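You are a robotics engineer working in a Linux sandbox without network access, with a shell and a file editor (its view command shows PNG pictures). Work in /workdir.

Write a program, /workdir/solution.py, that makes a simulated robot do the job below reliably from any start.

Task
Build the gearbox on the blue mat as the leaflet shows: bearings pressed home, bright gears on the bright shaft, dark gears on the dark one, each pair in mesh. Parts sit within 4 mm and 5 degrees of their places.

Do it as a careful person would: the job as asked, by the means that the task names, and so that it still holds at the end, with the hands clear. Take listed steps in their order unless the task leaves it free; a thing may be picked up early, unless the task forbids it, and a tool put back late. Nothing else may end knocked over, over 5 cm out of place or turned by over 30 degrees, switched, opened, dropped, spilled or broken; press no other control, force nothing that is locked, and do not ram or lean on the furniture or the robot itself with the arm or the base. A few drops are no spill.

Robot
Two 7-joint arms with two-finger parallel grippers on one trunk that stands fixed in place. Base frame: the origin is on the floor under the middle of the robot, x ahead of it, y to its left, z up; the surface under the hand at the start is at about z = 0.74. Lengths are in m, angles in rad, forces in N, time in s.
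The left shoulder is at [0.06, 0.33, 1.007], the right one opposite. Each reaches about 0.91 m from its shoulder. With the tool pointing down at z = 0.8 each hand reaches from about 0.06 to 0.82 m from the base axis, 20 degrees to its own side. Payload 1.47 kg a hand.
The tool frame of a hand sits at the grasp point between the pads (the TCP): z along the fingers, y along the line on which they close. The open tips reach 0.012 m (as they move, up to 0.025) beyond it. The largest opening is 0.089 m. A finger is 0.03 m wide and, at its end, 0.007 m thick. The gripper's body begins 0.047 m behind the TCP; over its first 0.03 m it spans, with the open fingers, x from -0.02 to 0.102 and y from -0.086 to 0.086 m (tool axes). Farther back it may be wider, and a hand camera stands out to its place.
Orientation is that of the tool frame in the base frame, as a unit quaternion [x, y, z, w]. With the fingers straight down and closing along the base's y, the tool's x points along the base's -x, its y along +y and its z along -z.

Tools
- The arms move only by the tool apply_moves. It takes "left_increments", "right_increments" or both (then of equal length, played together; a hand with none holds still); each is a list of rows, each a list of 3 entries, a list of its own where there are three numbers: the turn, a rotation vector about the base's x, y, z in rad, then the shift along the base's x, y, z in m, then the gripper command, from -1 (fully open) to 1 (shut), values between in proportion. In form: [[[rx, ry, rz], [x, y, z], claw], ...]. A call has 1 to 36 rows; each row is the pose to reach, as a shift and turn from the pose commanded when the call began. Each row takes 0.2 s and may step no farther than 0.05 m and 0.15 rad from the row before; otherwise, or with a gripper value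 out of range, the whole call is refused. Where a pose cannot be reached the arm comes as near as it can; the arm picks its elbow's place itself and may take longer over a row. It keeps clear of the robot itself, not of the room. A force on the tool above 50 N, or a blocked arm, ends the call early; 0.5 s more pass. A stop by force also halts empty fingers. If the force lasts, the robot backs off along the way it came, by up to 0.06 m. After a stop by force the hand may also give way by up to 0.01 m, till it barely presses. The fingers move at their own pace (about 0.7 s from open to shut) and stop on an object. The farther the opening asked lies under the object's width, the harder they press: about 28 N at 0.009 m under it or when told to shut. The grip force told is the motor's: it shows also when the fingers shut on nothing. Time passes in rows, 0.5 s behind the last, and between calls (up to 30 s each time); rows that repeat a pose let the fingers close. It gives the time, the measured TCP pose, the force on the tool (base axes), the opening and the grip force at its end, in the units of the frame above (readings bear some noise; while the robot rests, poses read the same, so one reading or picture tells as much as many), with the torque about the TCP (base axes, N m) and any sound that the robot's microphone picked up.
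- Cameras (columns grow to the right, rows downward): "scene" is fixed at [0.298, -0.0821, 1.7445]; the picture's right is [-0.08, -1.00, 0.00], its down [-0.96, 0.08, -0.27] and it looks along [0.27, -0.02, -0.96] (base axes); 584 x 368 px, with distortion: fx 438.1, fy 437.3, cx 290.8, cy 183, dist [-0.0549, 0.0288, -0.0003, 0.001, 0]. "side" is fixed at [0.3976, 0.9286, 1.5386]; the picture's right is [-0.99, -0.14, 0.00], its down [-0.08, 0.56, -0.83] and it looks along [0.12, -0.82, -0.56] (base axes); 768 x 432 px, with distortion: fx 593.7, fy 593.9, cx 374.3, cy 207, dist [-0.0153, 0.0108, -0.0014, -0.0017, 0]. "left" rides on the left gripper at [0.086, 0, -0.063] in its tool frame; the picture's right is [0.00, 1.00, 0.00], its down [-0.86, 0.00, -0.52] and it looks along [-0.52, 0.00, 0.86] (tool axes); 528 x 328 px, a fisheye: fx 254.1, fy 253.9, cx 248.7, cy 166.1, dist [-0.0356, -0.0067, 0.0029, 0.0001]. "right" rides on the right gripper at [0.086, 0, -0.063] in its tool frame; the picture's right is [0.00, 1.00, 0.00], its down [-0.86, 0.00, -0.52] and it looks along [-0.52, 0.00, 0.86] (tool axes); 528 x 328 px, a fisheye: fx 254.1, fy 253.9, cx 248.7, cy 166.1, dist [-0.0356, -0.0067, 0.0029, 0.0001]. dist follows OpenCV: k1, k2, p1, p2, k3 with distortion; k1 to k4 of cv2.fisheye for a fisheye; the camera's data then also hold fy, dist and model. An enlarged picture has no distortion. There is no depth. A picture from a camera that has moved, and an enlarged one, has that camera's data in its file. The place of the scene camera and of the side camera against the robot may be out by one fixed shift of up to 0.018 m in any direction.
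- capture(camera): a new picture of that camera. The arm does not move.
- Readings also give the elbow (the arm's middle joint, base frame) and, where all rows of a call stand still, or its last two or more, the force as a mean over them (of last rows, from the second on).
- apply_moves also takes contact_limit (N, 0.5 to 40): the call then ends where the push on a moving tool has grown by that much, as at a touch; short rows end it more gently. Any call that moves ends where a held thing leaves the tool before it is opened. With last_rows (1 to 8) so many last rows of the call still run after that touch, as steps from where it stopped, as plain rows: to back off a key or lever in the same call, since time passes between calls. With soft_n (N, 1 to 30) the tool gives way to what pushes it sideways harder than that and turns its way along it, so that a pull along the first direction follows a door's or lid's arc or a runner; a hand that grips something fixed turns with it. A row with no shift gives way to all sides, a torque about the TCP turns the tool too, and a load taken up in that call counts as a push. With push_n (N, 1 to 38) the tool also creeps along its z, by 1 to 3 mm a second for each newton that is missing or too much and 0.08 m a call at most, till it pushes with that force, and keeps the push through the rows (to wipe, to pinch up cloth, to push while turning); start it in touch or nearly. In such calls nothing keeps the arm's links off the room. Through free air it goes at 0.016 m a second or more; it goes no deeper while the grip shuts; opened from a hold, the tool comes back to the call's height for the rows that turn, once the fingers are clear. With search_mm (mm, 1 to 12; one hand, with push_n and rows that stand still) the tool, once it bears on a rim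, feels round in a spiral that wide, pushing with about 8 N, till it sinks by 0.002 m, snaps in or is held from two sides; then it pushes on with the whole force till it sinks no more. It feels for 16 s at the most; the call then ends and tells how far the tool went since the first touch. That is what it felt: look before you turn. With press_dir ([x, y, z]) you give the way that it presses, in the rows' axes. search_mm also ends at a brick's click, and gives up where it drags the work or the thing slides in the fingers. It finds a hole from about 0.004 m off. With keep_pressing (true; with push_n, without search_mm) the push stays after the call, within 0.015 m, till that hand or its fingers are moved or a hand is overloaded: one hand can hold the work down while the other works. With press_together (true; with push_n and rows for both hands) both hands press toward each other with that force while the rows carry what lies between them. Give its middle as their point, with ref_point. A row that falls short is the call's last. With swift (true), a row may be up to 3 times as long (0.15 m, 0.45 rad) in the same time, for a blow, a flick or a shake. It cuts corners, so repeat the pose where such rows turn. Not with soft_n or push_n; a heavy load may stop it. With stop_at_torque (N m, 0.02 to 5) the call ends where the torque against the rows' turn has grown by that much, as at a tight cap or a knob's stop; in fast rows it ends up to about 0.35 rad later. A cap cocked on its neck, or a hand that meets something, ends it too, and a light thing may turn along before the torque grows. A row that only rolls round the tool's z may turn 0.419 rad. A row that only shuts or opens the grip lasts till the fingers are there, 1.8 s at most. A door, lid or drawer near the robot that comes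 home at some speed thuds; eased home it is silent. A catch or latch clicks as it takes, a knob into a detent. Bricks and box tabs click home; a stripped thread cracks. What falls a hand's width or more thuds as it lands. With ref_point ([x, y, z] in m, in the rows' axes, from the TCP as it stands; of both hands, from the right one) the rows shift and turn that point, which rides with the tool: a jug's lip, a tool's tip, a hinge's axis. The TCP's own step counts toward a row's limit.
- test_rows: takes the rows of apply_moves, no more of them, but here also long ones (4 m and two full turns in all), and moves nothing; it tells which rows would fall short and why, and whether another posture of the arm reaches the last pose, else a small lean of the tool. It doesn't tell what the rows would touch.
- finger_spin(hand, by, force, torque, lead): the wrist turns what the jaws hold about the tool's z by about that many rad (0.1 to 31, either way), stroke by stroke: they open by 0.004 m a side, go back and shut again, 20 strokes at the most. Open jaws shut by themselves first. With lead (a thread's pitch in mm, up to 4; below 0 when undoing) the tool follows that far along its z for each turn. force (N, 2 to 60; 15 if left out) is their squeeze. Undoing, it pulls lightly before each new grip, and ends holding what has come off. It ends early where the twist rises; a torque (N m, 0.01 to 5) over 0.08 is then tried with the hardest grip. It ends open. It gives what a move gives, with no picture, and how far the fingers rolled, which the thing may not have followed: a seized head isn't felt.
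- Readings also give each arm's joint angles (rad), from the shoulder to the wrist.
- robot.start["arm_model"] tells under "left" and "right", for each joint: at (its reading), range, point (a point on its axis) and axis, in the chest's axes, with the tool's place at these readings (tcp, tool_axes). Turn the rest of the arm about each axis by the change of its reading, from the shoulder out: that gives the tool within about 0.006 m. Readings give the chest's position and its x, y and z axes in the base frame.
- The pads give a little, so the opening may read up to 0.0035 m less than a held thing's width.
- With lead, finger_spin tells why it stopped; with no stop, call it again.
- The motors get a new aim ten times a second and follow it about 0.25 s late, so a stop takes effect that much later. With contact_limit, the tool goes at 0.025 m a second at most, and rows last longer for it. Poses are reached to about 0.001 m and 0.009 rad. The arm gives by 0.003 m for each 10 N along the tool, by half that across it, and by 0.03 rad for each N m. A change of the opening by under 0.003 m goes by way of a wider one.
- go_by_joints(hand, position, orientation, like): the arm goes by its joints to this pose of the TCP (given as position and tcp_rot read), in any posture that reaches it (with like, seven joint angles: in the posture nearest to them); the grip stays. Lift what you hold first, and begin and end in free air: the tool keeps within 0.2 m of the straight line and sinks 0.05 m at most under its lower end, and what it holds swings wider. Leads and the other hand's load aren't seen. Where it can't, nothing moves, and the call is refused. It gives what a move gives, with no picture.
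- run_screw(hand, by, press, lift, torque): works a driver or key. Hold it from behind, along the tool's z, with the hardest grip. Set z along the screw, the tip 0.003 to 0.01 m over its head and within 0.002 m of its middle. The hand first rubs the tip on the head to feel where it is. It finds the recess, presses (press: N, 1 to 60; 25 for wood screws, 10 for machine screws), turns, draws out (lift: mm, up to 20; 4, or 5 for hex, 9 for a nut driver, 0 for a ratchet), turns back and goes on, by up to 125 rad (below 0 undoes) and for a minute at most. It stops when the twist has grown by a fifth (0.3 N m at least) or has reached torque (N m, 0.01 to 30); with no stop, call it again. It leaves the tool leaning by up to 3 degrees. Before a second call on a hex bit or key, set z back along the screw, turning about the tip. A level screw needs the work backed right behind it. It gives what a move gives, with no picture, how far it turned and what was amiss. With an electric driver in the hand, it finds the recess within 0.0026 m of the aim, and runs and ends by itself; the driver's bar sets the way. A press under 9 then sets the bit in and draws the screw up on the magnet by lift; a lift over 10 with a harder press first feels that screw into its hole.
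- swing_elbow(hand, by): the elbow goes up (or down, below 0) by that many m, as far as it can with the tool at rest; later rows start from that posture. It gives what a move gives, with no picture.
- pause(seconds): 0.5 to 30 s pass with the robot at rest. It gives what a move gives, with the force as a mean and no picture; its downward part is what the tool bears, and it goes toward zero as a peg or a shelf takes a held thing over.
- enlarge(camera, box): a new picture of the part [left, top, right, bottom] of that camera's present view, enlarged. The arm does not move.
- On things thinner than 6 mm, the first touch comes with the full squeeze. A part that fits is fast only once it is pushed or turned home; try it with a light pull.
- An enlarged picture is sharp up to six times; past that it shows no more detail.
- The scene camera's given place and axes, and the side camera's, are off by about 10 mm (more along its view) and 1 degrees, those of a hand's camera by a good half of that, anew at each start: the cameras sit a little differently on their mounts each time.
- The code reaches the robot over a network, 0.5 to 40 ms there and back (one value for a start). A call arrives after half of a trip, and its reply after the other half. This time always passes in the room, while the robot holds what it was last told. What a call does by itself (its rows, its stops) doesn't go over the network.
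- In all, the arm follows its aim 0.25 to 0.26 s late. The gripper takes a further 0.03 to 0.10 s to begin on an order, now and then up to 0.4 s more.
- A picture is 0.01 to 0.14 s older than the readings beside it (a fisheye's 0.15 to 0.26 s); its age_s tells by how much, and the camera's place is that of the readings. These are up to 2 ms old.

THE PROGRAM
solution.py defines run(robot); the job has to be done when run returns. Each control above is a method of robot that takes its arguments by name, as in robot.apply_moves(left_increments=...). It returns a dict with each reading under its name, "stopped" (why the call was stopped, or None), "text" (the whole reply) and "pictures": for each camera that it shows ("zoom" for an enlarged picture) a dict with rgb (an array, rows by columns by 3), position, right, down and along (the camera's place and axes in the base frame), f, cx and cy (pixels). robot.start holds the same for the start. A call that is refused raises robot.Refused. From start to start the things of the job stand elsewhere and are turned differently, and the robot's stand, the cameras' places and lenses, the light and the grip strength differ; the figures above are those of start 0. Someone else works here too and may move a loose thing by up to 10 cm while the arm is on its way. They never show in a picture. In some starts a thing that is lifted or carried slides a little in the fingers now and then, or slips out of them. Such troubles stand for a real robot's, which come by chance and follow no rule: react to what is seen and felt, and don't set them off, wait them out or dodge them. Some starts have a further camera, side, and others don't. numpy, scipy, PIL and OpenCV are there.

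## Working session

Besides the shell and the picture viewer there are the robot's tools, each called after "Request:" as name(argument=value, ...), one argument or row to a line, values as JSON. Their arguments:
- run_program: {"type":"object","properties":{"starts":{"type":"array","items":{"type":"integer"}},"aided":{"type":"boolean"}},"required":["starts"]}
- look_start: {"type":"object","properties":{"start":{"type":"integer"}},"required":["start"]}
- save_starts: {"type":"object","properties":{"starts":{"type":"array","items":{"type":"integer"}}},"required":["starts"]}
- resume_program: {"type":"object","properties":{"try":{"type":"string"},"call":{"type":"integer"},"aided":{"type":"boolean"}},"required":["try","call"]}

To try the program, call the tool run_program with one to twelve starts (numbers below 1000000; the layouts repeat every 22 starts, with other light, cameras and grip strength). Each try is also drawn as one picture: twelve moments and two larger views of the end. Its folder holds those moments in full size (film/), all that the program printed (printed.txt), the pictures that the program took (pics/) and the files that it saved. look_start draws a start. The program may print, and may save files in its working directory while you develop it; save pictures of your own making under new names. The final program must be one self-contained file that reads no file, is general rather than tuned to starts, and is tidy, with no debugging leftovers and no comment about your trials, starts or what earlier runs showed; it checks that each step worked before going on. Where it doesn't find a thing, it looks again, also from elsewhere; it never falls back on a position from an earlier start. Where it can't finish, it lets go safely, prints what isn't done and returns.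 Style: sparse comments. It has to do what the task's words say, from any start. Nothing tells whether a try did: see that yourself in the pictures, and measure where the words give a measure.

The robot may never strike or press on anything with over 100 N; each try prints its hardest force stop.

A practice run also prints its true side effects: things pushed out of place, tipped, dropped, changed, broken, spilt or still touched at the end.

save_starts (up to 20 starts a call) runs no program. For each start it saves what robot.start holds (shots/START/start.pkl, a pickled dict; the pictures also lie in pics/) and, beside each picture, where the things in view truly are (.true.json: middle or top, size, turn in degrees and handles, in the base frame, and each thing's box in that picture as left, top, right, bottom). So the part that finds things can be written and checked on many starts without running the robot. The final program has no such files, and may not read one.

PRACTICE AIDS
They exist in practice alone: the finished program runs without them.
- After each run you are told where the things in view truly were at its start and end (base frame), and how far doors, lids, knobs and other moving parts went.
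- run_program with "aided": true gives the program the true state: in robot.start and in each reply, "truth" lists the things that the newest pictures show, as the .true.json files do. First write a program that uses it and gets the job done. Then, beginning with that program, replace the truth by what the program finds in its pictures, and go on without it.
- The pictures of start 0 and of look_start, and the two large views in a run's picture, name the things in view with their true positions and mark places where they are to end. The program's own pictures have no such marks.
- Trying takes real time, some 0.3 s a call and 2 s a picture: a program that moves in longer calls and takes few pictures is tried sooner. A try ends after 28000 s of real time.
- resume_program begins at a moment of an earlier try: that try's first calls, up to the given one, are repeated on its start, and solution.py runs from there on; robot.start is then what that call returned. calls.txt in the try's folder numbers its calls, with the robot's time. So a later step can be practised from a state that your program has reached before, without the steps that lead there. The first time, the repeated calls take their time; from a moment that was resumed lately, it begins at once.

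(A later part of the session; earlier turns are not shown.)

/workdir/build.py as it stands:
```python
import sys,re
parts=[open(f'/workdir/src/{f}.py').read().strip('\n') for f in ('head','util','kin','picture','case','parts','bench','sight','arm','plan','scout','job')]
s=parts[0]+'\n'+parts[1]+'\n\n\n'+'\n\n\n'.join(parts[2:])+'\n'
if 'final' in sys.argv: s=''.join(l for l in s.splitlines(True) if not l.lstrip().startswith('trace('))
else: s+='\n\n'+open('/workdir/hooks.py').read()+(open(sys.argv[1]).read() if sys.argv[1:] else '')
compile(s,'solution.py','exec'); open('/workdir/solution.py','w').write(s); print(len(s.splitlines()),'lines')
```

```bash
cd /workdir && cat mock.py; ls runs; ls tmp
```

```text
import pickle, numpy as np
from scipy.spatial.transform import Rotation as Rot
class Mock:
    """kinematics only, grey pictures"""
    class Refused(Exception): pass
    def __init__(s,n,ns):
        s.ns=ns; s.start=pickle.load(open(f'/workdir/shots/{n}/start.pkl','rb')); s.r={k:v for k,v in s.start.items() if k not in('pictures','arm_model')}; s.calls=0
        s.K={h:ns['Kinematics'](s.start['arm_model'][h],np.array(s.start['chest position']),np.eye(3)) for h in('left','right')}
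    def go_by_joints(s,hand,position,orientation,like):
        q0=np.array(s.r[hand+'_joint angles']); s.calls+=1
        s.r.update({hand+'_position':position,hand+'_tcp_rot':orientation,hand+'_joint angles':like,'time':round(s.r['time']+1.5+abs(q0-like).max()*0.5,1),'stopped':None}); return dict(s.r)
    def apply_moves(s,**k):
        s.calls+=1
        for h in('left','right'):
            rows=k.get(h+'_increments')
            if not rows: continue
            assert len(rows)<=36; P=np.array([[0,0,0]]+[r[1] for r in rows]); assert np.linalg.norm(np.diff(P,axis=0),axis=1).max()<=0.05
            p=np.array(s.r[h+'_position'])+rows[-1][1]; R=Rot.from_quat(s.r[h+'_tcp_rot']).as_matrix()
            q,_=s.K[h].postures(p,R,np.arange(-1.2,1.0,0.02))
            if len(q): s.r[h+'_joint angles']=list(q[abs(q-s.r[h+'_joint angles']).sum(1).argmin()])
            else: print('MOCK: unreachable slide',p)
            s.r.update({h+'_position':list(p),h+'_grip_width':(1-rows[-1][2])/2*0.0888,'time':round(s.r['time']+0.5+0.2*len(rows),1),'stopped':None})
        return dict(s.r)
    def cam(s,h):
        R=Rot.from_quat(s.r[h+'_tcp_rot']).as_matrix(); a=s.ns['CAMERA_AXES']@R.T
        return dict(s.start['pictures'][h],position=np.array(s.r[h+'_position'])+R@s.ns['CAMERA_PLACE'],right=a[0],down=a[1],along=a[2])
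    def capture(s,camera): return {'pictures':{camera:s.cam(camera)}}
    def enlarge(s,camera,box):
        assert 0<=box[0]<box[2]<=528 and 0<=box[1]<box[3]<=328,box
        return {'pictures':{'zoom':s.cam(camera)}}
if __name__=='__main__':
    import sys,os,time
    ns={'__name__':'sol'}; src=open('/workdir/solution.py').read(); os.chdir('/workdir/tmp'); exec(compile(src,'solution.py','exec'),ns); time.sleep=lambda t:0
    for n in sys.argv[1:]: ns['run'](Mock(int(n),ns))
001_start0
003_start0
005_start0
006_start0
007_start0
008_start0
009_start0
010_start0
011_start0
012_start0
013_start0
014_start0
015_start0
015_start1
015_start15
015_start9
016_start0
016_start1
016_start14
016_start15
016_start29
016_start9
017_start0
017_start29
018_start0
018_start15
018_start2
018_start3
018_start5
019_start0
019_start14
019_start2
019_start5
020_start14
021_start14
022_start14
023_start14
a.txt
b.txt
ba.pkl
ba2.pkl
cal0.pkl
cal1.pkl
cal14.pkl
cal15.pkl
cal29.pkl
cal9.pkl
case0.pkl
case1.pkl
case10.pkl
case11.pkl
case2.pkl
case3.pkl
case4.pkl
case5.pkl
case6.pkl
case7.pkl
case8.pkl
case9.pkl
cent.pkl
drop.py
dv.py
f.py
fc.py
ft.py
ftrue.pkl
ld.py
log.pkl
log.txt
loose0.pkl
loose1.pkl
loose14.pkl
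loose15.pkl
loose29.pkl
loose9.pkl
m.png
m1.png
m2.png
n0.png
n6.png
p.py
pd.py
pics.pkl
pl.py
pr.py
q.py
rack0.pkl
rack1.pkl
rack14.pkl
rack15.pkl
rack29.pkl
rack9.pkl
rad.py
rect.py
rect2.py
rf.py
rows.pkl
sl.py
t.py
t2.py
t3.py
tr.py
v.py
```

```bash
cd /workdir && python build.py && timeout 200 python mock.py 0; cat tmp/log.txt | tail -20
```

```text
2167 lines
~~~~~~~^^
  File "solution.py", line 1630, in survey
    pictures.append(arm.picture())
                    ~~~~~~~~~~~^^
  File "solution.py", line 2152, in _picture
    p=_pic(s,*a,**k); b=s.bench
  File "solution.py", line 1354, in picture
    data = self.call(self.robot.capture, camera=self.side)["pictures"][self.side]
           ~~~~~~~~~^^^^^^^^^^^^^^^^^^^^^^^^^^^^^^^^^^^^^^
  File "solution.py", line 1206, in call
    self.heard += " ".join(line for line in reply["text"].splitlines() if line.startswith("heard"))
                                            ~~~~~^^^^^^^^
KeyError: 'text'

5s #4 p1 EXC Traceback (most recent call last): |   File "solution.py", line 2165, in run |     try: _run(_Robot(robot)) |          ~~~~^^^^^^^^^^^^^^^ |   File "solution.py", line 2113, in run |     job.build() |     ~~~~~~~~~^^ |   File "solution.py", line 2103, in build |     self.survey() |     ~~~~~~~~~~~^^ |   File "solution.py", line 1630, in survey |     pictures.append(arm.picture()) |                     ~~~~~~~~~~~^^ |   File "solution.py", line 2152, in _picture |     p=_pic(s,*a,**k); b=s.bench |   File "solution.py", line 1354, in picture |     data = self.call(self.robot.capture, camera=self.side)["pictures"][self.side] |            ~~~~~~~~~^^^^^^^^^^^^^^^^^^^^^^^^^^^^^^^^^^^^^^ |   File "solution.py", line 1206, in call |     self.heard += " ".join(line for line in reply["text"].splitlines() if line.startswith("heard"))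 |                                             ~~~~~^^^^^^^^ | KeyError: 'text' | 
5s #4 p1 END real 0.58 cpu 1.32
```

Request:
run_program(
  starts=[15],
  aided=true,
)

```text
start 15: the program ran to its end; ended at 898 s after 585 calls; force stops 0; side effects: none; picture: runs/024_start15/film.png
truly, at the start (base frame, m): long bright shaft middle [0.788, -0.205, 0.796], turned -90.0 degrees; dark shaft middle [0.787, -0.251, 0.791], turned -90.0 degrees; short yellow-plated spindle middle [0.756, -0.427, 0.771], turned -117.0 degrees; shift drum middle [0.627, -0.314, 0.782], turned 60.0 degrees; bronze thrust collar middle [0.509, -0.119, 0.744], turned 63.0 degrees; hollow dowel middle [0.68, -0.269, 0.75], turned 85.0 degrees; bronze thrust collar middle [0.584, -0.195, 0.744], turned 69.0 degrees; bright red-ringed gear middle [0.574, -0.06, 0.746], turned 69.0 degrees; dark red-ringed gear middle [0.439, 0.207, 0.746], turned -73.0 degrees; bright yellow-ringed gear middle [0.463, 0.101, 0.746], turned 143.0 degrees; dark yellow-ringed gear middle [0.585, 0.201, 0.746], turned 29.0 degrees; bright green-ringed gear middle [0.736, 0.254, 0.746], turned 60.0 degrees; dark green-ringed gear middle [0.689, 0.054, 0.746], turned -175.0 degrees; bright blue-ringed gear middle [0.569, 0.109, 0.746], turned 81.0 degrees; dark blue-ringed gear middle [0.747, 0.17, 0.746], turned 29.0 degrees; white-ringed kick pinion middle [0.478, 0.017, 0.746], turned 143.0 degrees
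truly, at the end (base frame, m): long bright shaft middle [0.654, -0.08, 0.813], turned -75.0 degrees; dark shaft middle [0.654, -0.119, 0.808], turned -86.0 degrees; short yellow-plated spindle middle [0.681, -0.159, 0.793], turned -119.0 degrees; shift drum middle [0.704, -0.095, 0.804], turned 76.0 degrees; bronze thrust collar middle [0.654, -0.119, 0.837], turned 60.0 degrees; hollow dowel middle [0.709, -0.18, 0.795], turned 87.0 degrees; bronze thrust collar middle [0.654, -0.08, 0.837], turned 70.0 degrees; bright red-ringed gear middle [0.654, -0.08, 0.791], turned 53.0 degrees; dark red-ringed gear middle [0.654, -0.119, 0.791], turned -93.0 degrees; bright yellow-ringed gear middle [0.653, -0.08, 0.803], turned 124.0 degrees; dark yellow-ringed gear middle [0.654, -0.12, 0.803], turned 44.0 degrees; bright green-ringed gear middle [0.654, -0.08, 0.815], turned 68.0 degrees; dark green-ringed gear middle [0.654, -0.119, 0.815], turned -168.0 degrees; bright blue-ringed gear middle [0.654, -0.08, 0.827], turned 77.0 degrees; dark blue-ringed gear middle [0.654, -0.119, 0.827], turned 72.0 degrees; white-ringed kick pinion middle [0.682, -0.159, 0.791], turned 154.0 degrees
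The bearing: the right arm was stopped on its way: stopped (right hand): the held thing left the tool; the commanded pose is now the measured one.
The dark yellow gear: the right arm was stopped on its way: stopped (right hand): the held thing left the tool; the commanded pose is now the measured one.
The gearbox is built.
```

View /workdir/runs/024_start15/film.png

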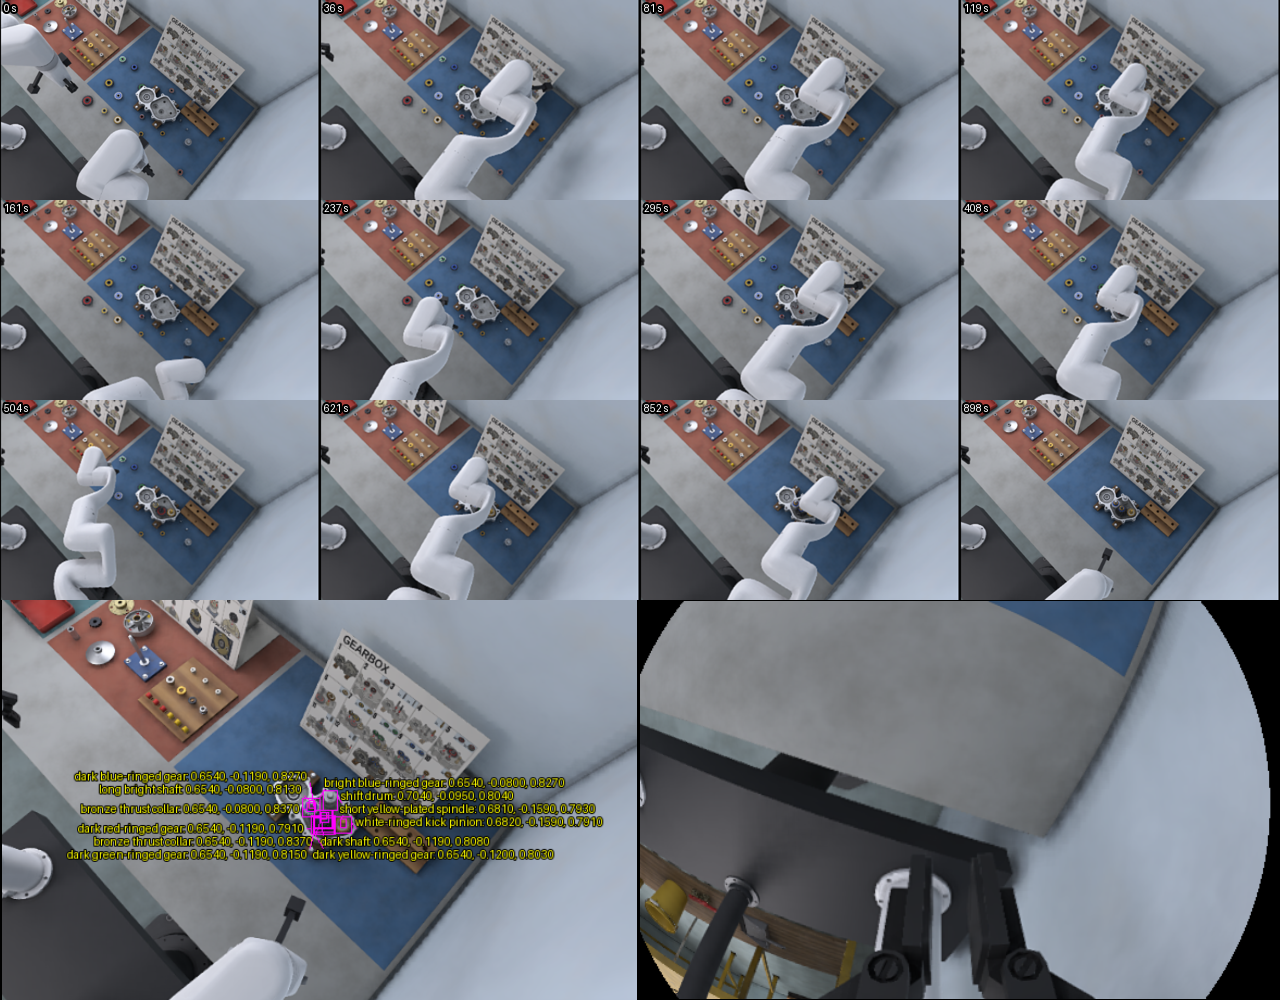

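```bash
cd /workdir; wc runs/024_start15/log.txt; grep -v " loose " runs/024_start15/log.txt | cut -c1-210 | head -150
```

```text
  476  6758 43585 runs/024_start15/log.txt
30s #14 p6 calibrated right [653.63 -79.03 740.53   5.37] [11 11 11 11] [-4.69 -0.81  3.55  4.6   5.62 -9.76]
36s #16 p7 bench 0.50 1.19 [105.16  -3.98   0.    -0.41] [174.45  -0.58   0.    -0.37] [ 766.03 -275.73  740.53   -1.87]
36s #16 p7 search 0 0.71 ['bearing', 'shift drum', 'bright shaft', 'dark shaft', 'spindle', 'bright yellow gear', 'bright green gear', 'dark red gear', 'dark yellow gear', 'dark blue gear'] 4
43s #18 p8 search 1 0.56 ['bright shaft', 'dark shaft', 'spindle', 'bright yellow gear', 'bright green gear', 'dark red gear', 'dark yellow gear', 'dark blue gear'] 3
48s #20 p9 search 2 0.40 ['bright shaft', 'dark shaft', 'spindle', 'bright green gear', 'dark blue gear'] 3
68s #28 p12 calibrated left [654.75 -80.22 740.27   3.44] [ 7 11 10] [  0.72  -0.35 -12.84   2.75   3.46  -1.11]
71s #30 p13 search 3 0.27 ['bright shaft', 'dark shaft', 'spindle'] 3
78s #33 p14 search 4 0.26 ['bright shaft', 'dark shaft'] 2
81s #35 p15 STEP bearing 0
86s #37 p16 plan bearing@[785.2 -72.6 745.5] s0.84x5 right c1.9 [c0.7 yaw3.53 p-0.25 o38 d0.0] [c1.3 yaw5.10 p-0.25 o32 d6.0] held[ 3.  0. 30.] p-0.25 out[0. 0.] to [654. -79. 773.] t0.00
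95s #40 p17 hover bearing@[785.  -72.4 745.5] s0.75x1 [-0.26  0.16  0.  ]
95s #40 p17 joints [ 0.   -0.01 -0.01  0.01  0.01 -0.01 -0.  ] [ 0.33  1.12  0.01  0.96  0.    0.81 -0.06]
99s #42 p17 gripped 28.10 28.00 [ 0.7 -1.  -0.5] [ 0.33  1.12  0.02  0.96  0.    0.81 -0.06]
99s #43 p18 held [ 0.05 -0.    0.46] look 0.80 [ 1.01 -0.02 -1.21] -1.31
103s #45 p18   > go_by_joints stopped (right hand): the held thing left the tool; the commanded pose is now the measured one []
103s #45 p18 PRINT The bearing: the right arm was stopped on its way: stopped (right hand): the held thing left the tool; the commanded pose is now the measured one.
104s #46 p18 STEP bearing 1
104s #46 p18 search 0 1.00 ['bearing'] 0
105s #48 p19 search 1 0.61 ['bearing'] 0
107s #50 p20 search 2 0.55 ['bearing'] 0
107s #50 p20 combed bearing~@[800.5 -58.8 752.2]ax[ 0.93 -0.35  0.14] s0.37x2 bearing~@[ 733.3 -148.1  778.4]ax[ 0.   -0.96  0.27] s0.25x2
130s #56 p23 examined bearing~@[800.5 -58.8 752.2]ax[ 0.93 -0.35  0.14] s0.37x2 -> bearing~@[800.  -59.  752.2]ax[ 0.93 -0.34  0.14] s0.25x3 bearing~@[798.  -58.6 753.5]ax[-0.93  0.37  0.03] s0.35x3
137s #58 p24 plan bearing@[ 505.7 -378.2  745.5] s0.77x2 right c1.4 [c0.6 yaw0.52 p-0.00 o38 d0.0] [c0.8 yaw5.10 p-0.00 o32 d3.0] held[ 4.  0. 30.] p0.00 out[0. 0.] to [654. -79. 773.] t0.00
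155s #61 p25 hover bearing@[ 506.  -378.2  745.5] s0.76x1 [ 0.33 -0.05  0.  ]
155s #61 p25 joints [-0.01 -0.01  0.01  0.   -0.01 -0.01  0.01] [ 0.86  0.52 -0.95  2.28  0.7   0.68  2.01]
159s #63 p25 gripped 27.70 28.00 [0.2 0.  0.3] [ 0.86  0.52 -0.95  2.27  0.69  0.68  2.02]
159s #64 p26 held [-0.54  0.    0.89] look 0.00 [ 0.54  0.   -0.89] 0.05
167s #68 p27 load 0.00 0.30 0.61 [ 1.06 -0.08 -0.32] -1.01
169s #70 p28 case offset [ 0.21 -0.33  0.5 ] 96 0.94
172s #71 p28 lowered False 0.00 [-0.26  0.11  1.  ] [ 0.3  -0.88 -0.89]
174s #74 p29 case offset [ 0.47 -0.2   0.78] 127 0.95
174s #74 p29 above bearing@[653.6 -79.  778.9] s0.88x1 [-0.06  0.08  1.39]
177s #77 p30 case offset [ 0.21 -0.18  0.59] 108 0.98
182s #79 p30   > apply_moves  ['heard: snap']
182s #79 p30 pressed -3.82 [-3.7 -3.6  7.9] heard: snap
182s #81 p31 case offset [-0.03 -0.63  0.12] 108 0.98
182s #81 p31 above bearing@[653.6 -78.9 777.5] s0.86x1 [-0.03  0.18  0.01]
182s #81 p31 STEP bearing 0
197s #87 p34 examined bearing~@[798.  -58.6 753.5]ax[-0.93  0.37  0.03] s0.35x3 -> bearing~@[798.3 -58.6 753.5]ax[-0.93  0.37  0.03] s0.32x3 bearing~@[798.4 -58.5 754.8]ax[-0.94  0.35  0.01] s0.47x3
197s #87 p34 plan bearing~@[798.4 -58.5 754.8]ax[-0.94  0.35  0.01] s0.47x3 right c5.1 [c1.3 yaw2.79 p-0.56 o38 d0.0] [c1.8 yaw3.67 p0.30 o32 d0.0] held[-5.  0. 24.] p1.00 out[0. 0.] to [481. -58. 750.] t0.70
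215s #90 p35 hover bearing~@[798.3 -58.5 754.8]ax[-0.93  0.36  0.01] s0.51x1 [-0.09  0.02  0.  ]
215s #90 p35 joints [-0.01 -0.01  0.02 -0.   -0.03  0.    0.01] [ 0.79  1.26 -0.69  0.99  0.31  0.66  0.78]
219s #92 p35 gripped 28.00 28.00 [ 1.2 -0.8  0.1] [ 0.78  1.25 -0.69  0.99  0.3   0.65  0.79]
219s #93 p36 held [ 0.18 -0.    0.23] look 0.27 [-2.33  0.28  1.92] -0.11
224s #97 p37 load 0.27 0.21 0.64 [ 3.99  0.06 -3.73] -1.18
224s #97 p37 replanned [c1.7 yaw3.67 p0.28 o32 d0.0] bearing~@[478.3 -59.6 753.4]ax[-0.56 -0.32  0.76]
226s #99 p38 load 0.64 0.64 0.63 [ 0.18  0.03 -0.19] -0.10
230s #100 p38 lowered True 4.36 [ 1.24 -0.79  0.58] [-0.21 -0.53  0.12]
232s #102 p38 STEP bearing 1
234s #104 p39 plan bearing@[481.8 -59.9 745.5] s0.62x3 right c0.4 [c0.0 yaw3.80 p-0.00 o38 d0.0] [c0.4 yaw4.06 p-0.00 o32 d3.0] held[ 0.  0. 30.] p0.00 out[0. 0.] to [ 654. -119.  773.] t0.00
238s #107 p40 hover bearing@[481.3 -60.4 745.5] s0.75x1 [-0.56 -0.5   0.  ]
238s #107 p40 joints [-0.05 -0.    0.05  0.   -0.02  0.    0.01] [ 0.53  0.41  0.04  2.13 -0.03  0.6  -0.06]
241s #108 p40 short [ 2.07 -0.03 -0.26] [ 0.53  0.41  0.04  2.13 -0.03  0.6  -0.06]
243s #110 p40 gripped 28.30 28.00 [ 0.   0.4 -1.1] [ 0.53  0.41  0.04  2.13 -0.03  0.6  -0.06]
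243s #111 p41 held [-0.82  0.   -0.42] look 0.61 [ 0.48  0.   -1.15] -0.01
246s #114 p42 load 0.61 0.60 0.60 [ 0.15  0.01 -0.13] -0.18
249s #116 p43 case offset [0.05 0.22 0.77] 96 0.94
251s #117 p43 lowered False 0.00 [-1.82  1.4  -3.2 ] [-0.1  -0.8   1.41]
254s #120 p44 case offset [ 0.1  -0.24  0.61] 82 0.98
254s #120 p44 above bearing@[ 653.9 -118.3  778.9] s0.85x1 [0.09 0.47 1.36]
256s #123 p45 case offset [-0.23 -0.44  0.17] 71 0.94
261s #125 p45   > apply_moves  ['heard: snap']
261s #125 p45 pressed -3.89 [-4.1 -0.3  9. ] heard: snapheard: snap
262s #127 p46 case offset [ 0.02 -0.28  0.59] 72 0.98
262s #127 p46 above bearing@[ 654.  -118.4  777.9] s0.87x1 [0.14 0.38 0.34]
262s #127 p46 STEP bright shaft 0
265s #129 p47 plan bshaft@[ 787.2 -203.9  796.5] s0.67x5 right c0.6 [c0.3 yaw0.39 p0.25 o23 d0.0] [c0.2 yaw0.65 p0.25 o18 d0.0] held[ 19.   0. 101.] p0.25 out[0. 0.] to [654. -79. 763.] t0.00
273s #132 p48 hover bshaft@[ 788.  -203.7  796.5] s0.57x1 [0.81 0.2  0.  ]
273s #132 p48 joints [ 0.04  0.   -0.06 -0.    0.05  0.01 -0.02] [0.14 0.88 0.03 1.16 0.05 0.87 2.87]
277s #134 p48 gripped 13.20 13.00 [-0.2  0.  -0.5] [0.14 0.89 0.02 1.15 0.05 0.87 2.87]
277s #135 p49   truth long bright shaft [ 0.21 -1.04 -0.47] tilt 0
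277s #135 p49 held [-0.44  0.   -0.84] look 0.60 [ 1.16 -0.03 -1.17] 0.18
281s #138 p50   truth long bright shaft [ 1.   -0.75  0.08] tilt 0
281s #138 p50 load 0.60 0.50 0.50 [-0.22 -0.05  0.1 ] -0.32
283s #140 p51   truth long bright shaft [ 1.12 -1.01  0.15] tilt 0
283s #140 p51 case offset [ 0.1  -0.08  0.54] 174 0.97
286s #141 p51 lowered False 0.00 [-0.01 -0.94 -0.41] [-0.32 -0.14  0.35]
288s #144 p52 case offset [ 0.31 -0.09  0.43] 240 0.85
288s #144 p52 above bshaft@[653.4 -79.  814.2] s0.65x1 [-0.24 -0.01  0.71]
288s #144 p52 STEP dark shaft 0
292s #146 p53 plan dshaft@[ 786.5 -249.7  791.5] s0.64x4 right c0.5 [c0.2 yaw3.27 p-0.25 o23 d0.0] [c0.2 yaw3.40 p-0.25 o18 d0.0] held[-17.   0.  91.] p-0.25 out[0. 0.] to [ 654. -119.  763.] t0.00
297s #149 p54 hover dshaft@[ 786.2 -249.9  791.5] s0.64x1 [-0.26 -0.22  0.  ]
297s #149 p54 joints [-0.01  0.    0.01 -0.01 -0.01  0.01  0.  ] [ 0.09  0.85  0.02  1.25 -0.01  0.8  -0.02]
300s #150 p54 short [ 1.35  0.67 -1.46] [ 0.09  0.84  0.02  1.25 -0.01  0.81 -0.02]
302s #152 p54 gripped 12.90 13.00 [ 0.5  0.  -0.1] [ 0.1   0.85  0.02  1.24 -0.01  0.8  -0.02]
302s #153 p55   truth dark shaft [-0.34  1.    0.16] tilt 0
302s #153 p55 held [-0.01  0.   -0.29] look 0.58 [-1.07  0.19  0.14] 0.61
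306s #156 p56   truth dark shaft [-0.07  0.63  0.11] tilt 1
306s #156 p56 load 0.58 0.62 0.63 [-0.85  0.11  0.9 ] 0.30
311s #158 p57   truth dark shaft [-0.02  0.6   0.32] tilt 0
311s #158 p57 case offset [-0.11 -0.27  0.59] 96 0.98
314s #159 p57 lowered False 0.00 [0.88 1.74 0.95] [-0.68 -0.27  1.45]
317s #162 p58 case offset [-0.01 -0.09  0.49] 204 0.98
317s #162 p58 above dshaft@[ 653.7 -118.6  808.3] s0.59x1 [-0.11  0.14 -0.2 ]
317s #162 p58 STEP spindle 0
321s #164 p59 plan spindle@[ 755.4 -425.6  771.5] s0.64x3 right c0.8 [c0.6 yaw4.84 p0.25 o23 d0.0] [c0.2 yaw4.84 p0.25 o18 d0.0] held[ 9.  0. 62.] p0.25 out[0. 0.] to [ 681. -158.  763.] t0.00
326s #167 p60 hover spindle@[ 756.  -426.   771.5] s0.64x1 [ 0.6  -0.34  0.  ]
326s #167 p60 joints [-0.1  -0.08  0.23  0.02 -0.22 -0.04  0.09] [ 0.23  1.04 -0.53  1.08  0.24  1.06 -1.86]
330s #169 p60 gripped 12.70 13.00 [ 0.  -0.2 -0.3] [ 0.23  1.03 -0.52  1.08  0.22  1.05 -1.85]
330s #170 p61   truth short yellow-plated spindle [-2.26  0.08  1.28] tilt 0
330s #170 p61 held [-1.4   0.    0.51] look 0.63 [ 0.22  0.06 -0.21] 0.01
334s #173 p62   truth short yellow-plated spindle [-0.79 -0.04  0.61] tilt 0
334s #173 p62 load 0.63 0.60 0.60 [0.04 0.   0.02] 0.01
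339s #175 p63   truth short yellow-plated spindle [-0.59  0.25  0.93] tilt 0
342s #176 p63 lowered False 0.00 [-0.36 -0.31 -1.15] [-0.55 -1.44  1.23]
345s #179 p64 case offset [-0.65  0.21 -0.61] 132 0.97
345s #179 p64 above spindle@[ 681.3 -158.   793.5] s0.68x1 [-0.18 -0.21 -0.04]
345s #179 p64 STEP bright red gear 0
347s #181 p65 plan bred@[574.1 -59.8 746.5] s0.52x8 right c1.0 [c0.0 yaw5.89 p-0.00 o37 d0.0] [c0.9 yaw5.50 p-0.00 o31 d7.5] held[ 0.  0. 28.] p0.00 out[0. 0.] to [654. -79. 786.] t0.00
360s #185 p66 hover bred@[576.9 -60.  746.5] s0.77x1 [ 2.84 -0.25  0.  ]
360s #185 p66 joints [-0.01 -0.    0.01 -0.   -0.    0.    0.  ] [ 0.47  0.63  0.01  1.75 -0.    0.76 -2.27]
365s #187 p66 gripped 26.30 26.60 [-0.5  0.4  0.5] [ 0.46  0.64  0.02  1.75 -0.01  0.75 -2.26]
365s #188 p67   truth bright red-ringed gear [ 2.93 -0.67  0.45] tilt 0
365s #188 p67 held [ 0.21  0.   -0.07] look 0.59 [ 3.35 -0.23 -1.51] 0.41
369s #192 p68   truth bright red-ringed gear [ 2.46 -1.18 -0.29] tilt 1
369s #192 p68 load 0.59 0.56 0.59 [ 0.14 -0.03 -0.08] -0.13
370s #194 p69   truth bright red-ringed gear [ 2.24 -1.02  0.4 ] tilt 1
370s #194 p69 case offset [0.39 0.04 0.46] 192 0.90
376s #195 p69 lowered False 0.00 [-3.61 -0.64  0.3 ] [ 1.58 -2.1   0.66]
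378s #198 p70 case offset [-0.1  -0.38  0.38] 188 0.92
378s #198 p70 above bred@[653.7 -79.2 791.7] s0.46x1 [ 0.1  -0.17  0.18]
378s #198 p70 STEP dark red gear 0
380s #200 p71 plan dred@[440.3 206.5 746.5] s0.66x2 right c0.7 [c0.0 yaw5.76 p-0.00 o69 d0.0] [c0.6 yaw5.37 p-0.00 o64 d4.5] held[ 0.  0. 24.] p0.00 out[0. 0.] to [ 654. -119.  786.] t0.00
388s #203 p72 hover dred@[440.2 207.5 746.5] s0.81x1 [-0.14  1.07  0.  ]
388s #203 p72 joints [ 0.01 -0.   -0.02  0.    0.02 -0.   -0.01] [ 0.97  0.88 -0.02  1.33  0.02  0.93 -1.67]
392s #205 p72 gripped 58.90 59.00 [-0.2 -1.2 -0.6] [ 0.96  0.88 -0.01  1.32  0.01  0.94 -1.67]
392s #206 p73   truth dark red-ringed gear [ 0.83 -0.85  1.85] tilt 0
392s #206 p73 held [0.06 0.   1.33] look 0.91 [ 0.7   0.12 -0.5 ] 0.02
397s #210 p74   truth dark red-ringed gear [-0.03 -0.33  0.46] tilt 0
397s #210 p74 load 0.91 0.85 0.86 [-0.13 -0.04  0.16] -0.10
399s #212 p75   truth dark red-ringed gear [ 1.11 -0.34  0.66] tilt 0
399s #212 p75 case offset [ 0.13 -0.07  0.44] 120 0.92
404s #213 p75 lowered False 0.00 [-3.63 -0.52 -1.5 ] [ 0.23 -1.38  1.74]
407s #216 p76 case offset [-0.13 -0.04 -0.02] 168 0.97
407s #216 p76 above dred@[ 653.7 -118.5  791.7] s0.73x1 [-0.19  0.26  0.21]
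407s #216 p76 STEP kick pinion 0
409s #218 p77 plan kickpinion@[478.2  17.5 746.5] s0.89x4 right c0.9 [c0.0 yaw5.76 p-0.00 o53 d0.0] [c0.9 yaw5.76 p-0.00 o47 d7.5] held[ 0.  0. 26.] p0.00 out[0. 0.] to [ 681. -158.  786.] t0.00
420s #221 p78 hover kickpinion@[478.4  17.5 746.5] s0.85x1 [ 0.17 -0.01  0.  ]
420s #221 p78 joints [ 0.02  0.   -0.02 -0.01  0.02  0.01 -0.01] [ 0.71  0.53 -0.02  1.93  0.02  0.68 -1.94]
423s #222 p78 short [-0.31  1.79  1.25] [ 0.7   0.53 -0.01  1.94  0.01  0.67 -1.94]
425s #224 p78 gripped 42.80 42.80 [0.2 0.6 0. ] [ 0.7   0.53 -0.01  1.93  0.01  0.67 -1.93]
425s #225 p79   truth white-ringed kick pinion [-1.06 -0.97  0.39] tilt 1
425s #225 p79 held [-0.78  0.   -0.14] look 0.79 [-0.33  0.15 -0.16] 0.08
429s #229 p80   truth white-ringed kick pinion [ 0.12 -0.39  0.14] tilt 1
429s #229 p80 load 0.79 0.79 0.79 [0.04 0.01 0.01] 0.01
432s #231 p81 case offset [-0.18  0.05  0.59] 89 0.96
436s #232 p81 lowered False 0.00 [-0.31 -0.74  0.2 ] [-0.04 -1.19 -0.5 ]
439s #235 p82 case offset [-0.06 -0.08  0.84] 96 0.98
439s #235 p82 above kickpinion@[ 681.5 -158.1  792.1] s0.74x1 [ 0.08 -0.31  0.58]
439s #235 p82 STEP bright yellow gear 0
```

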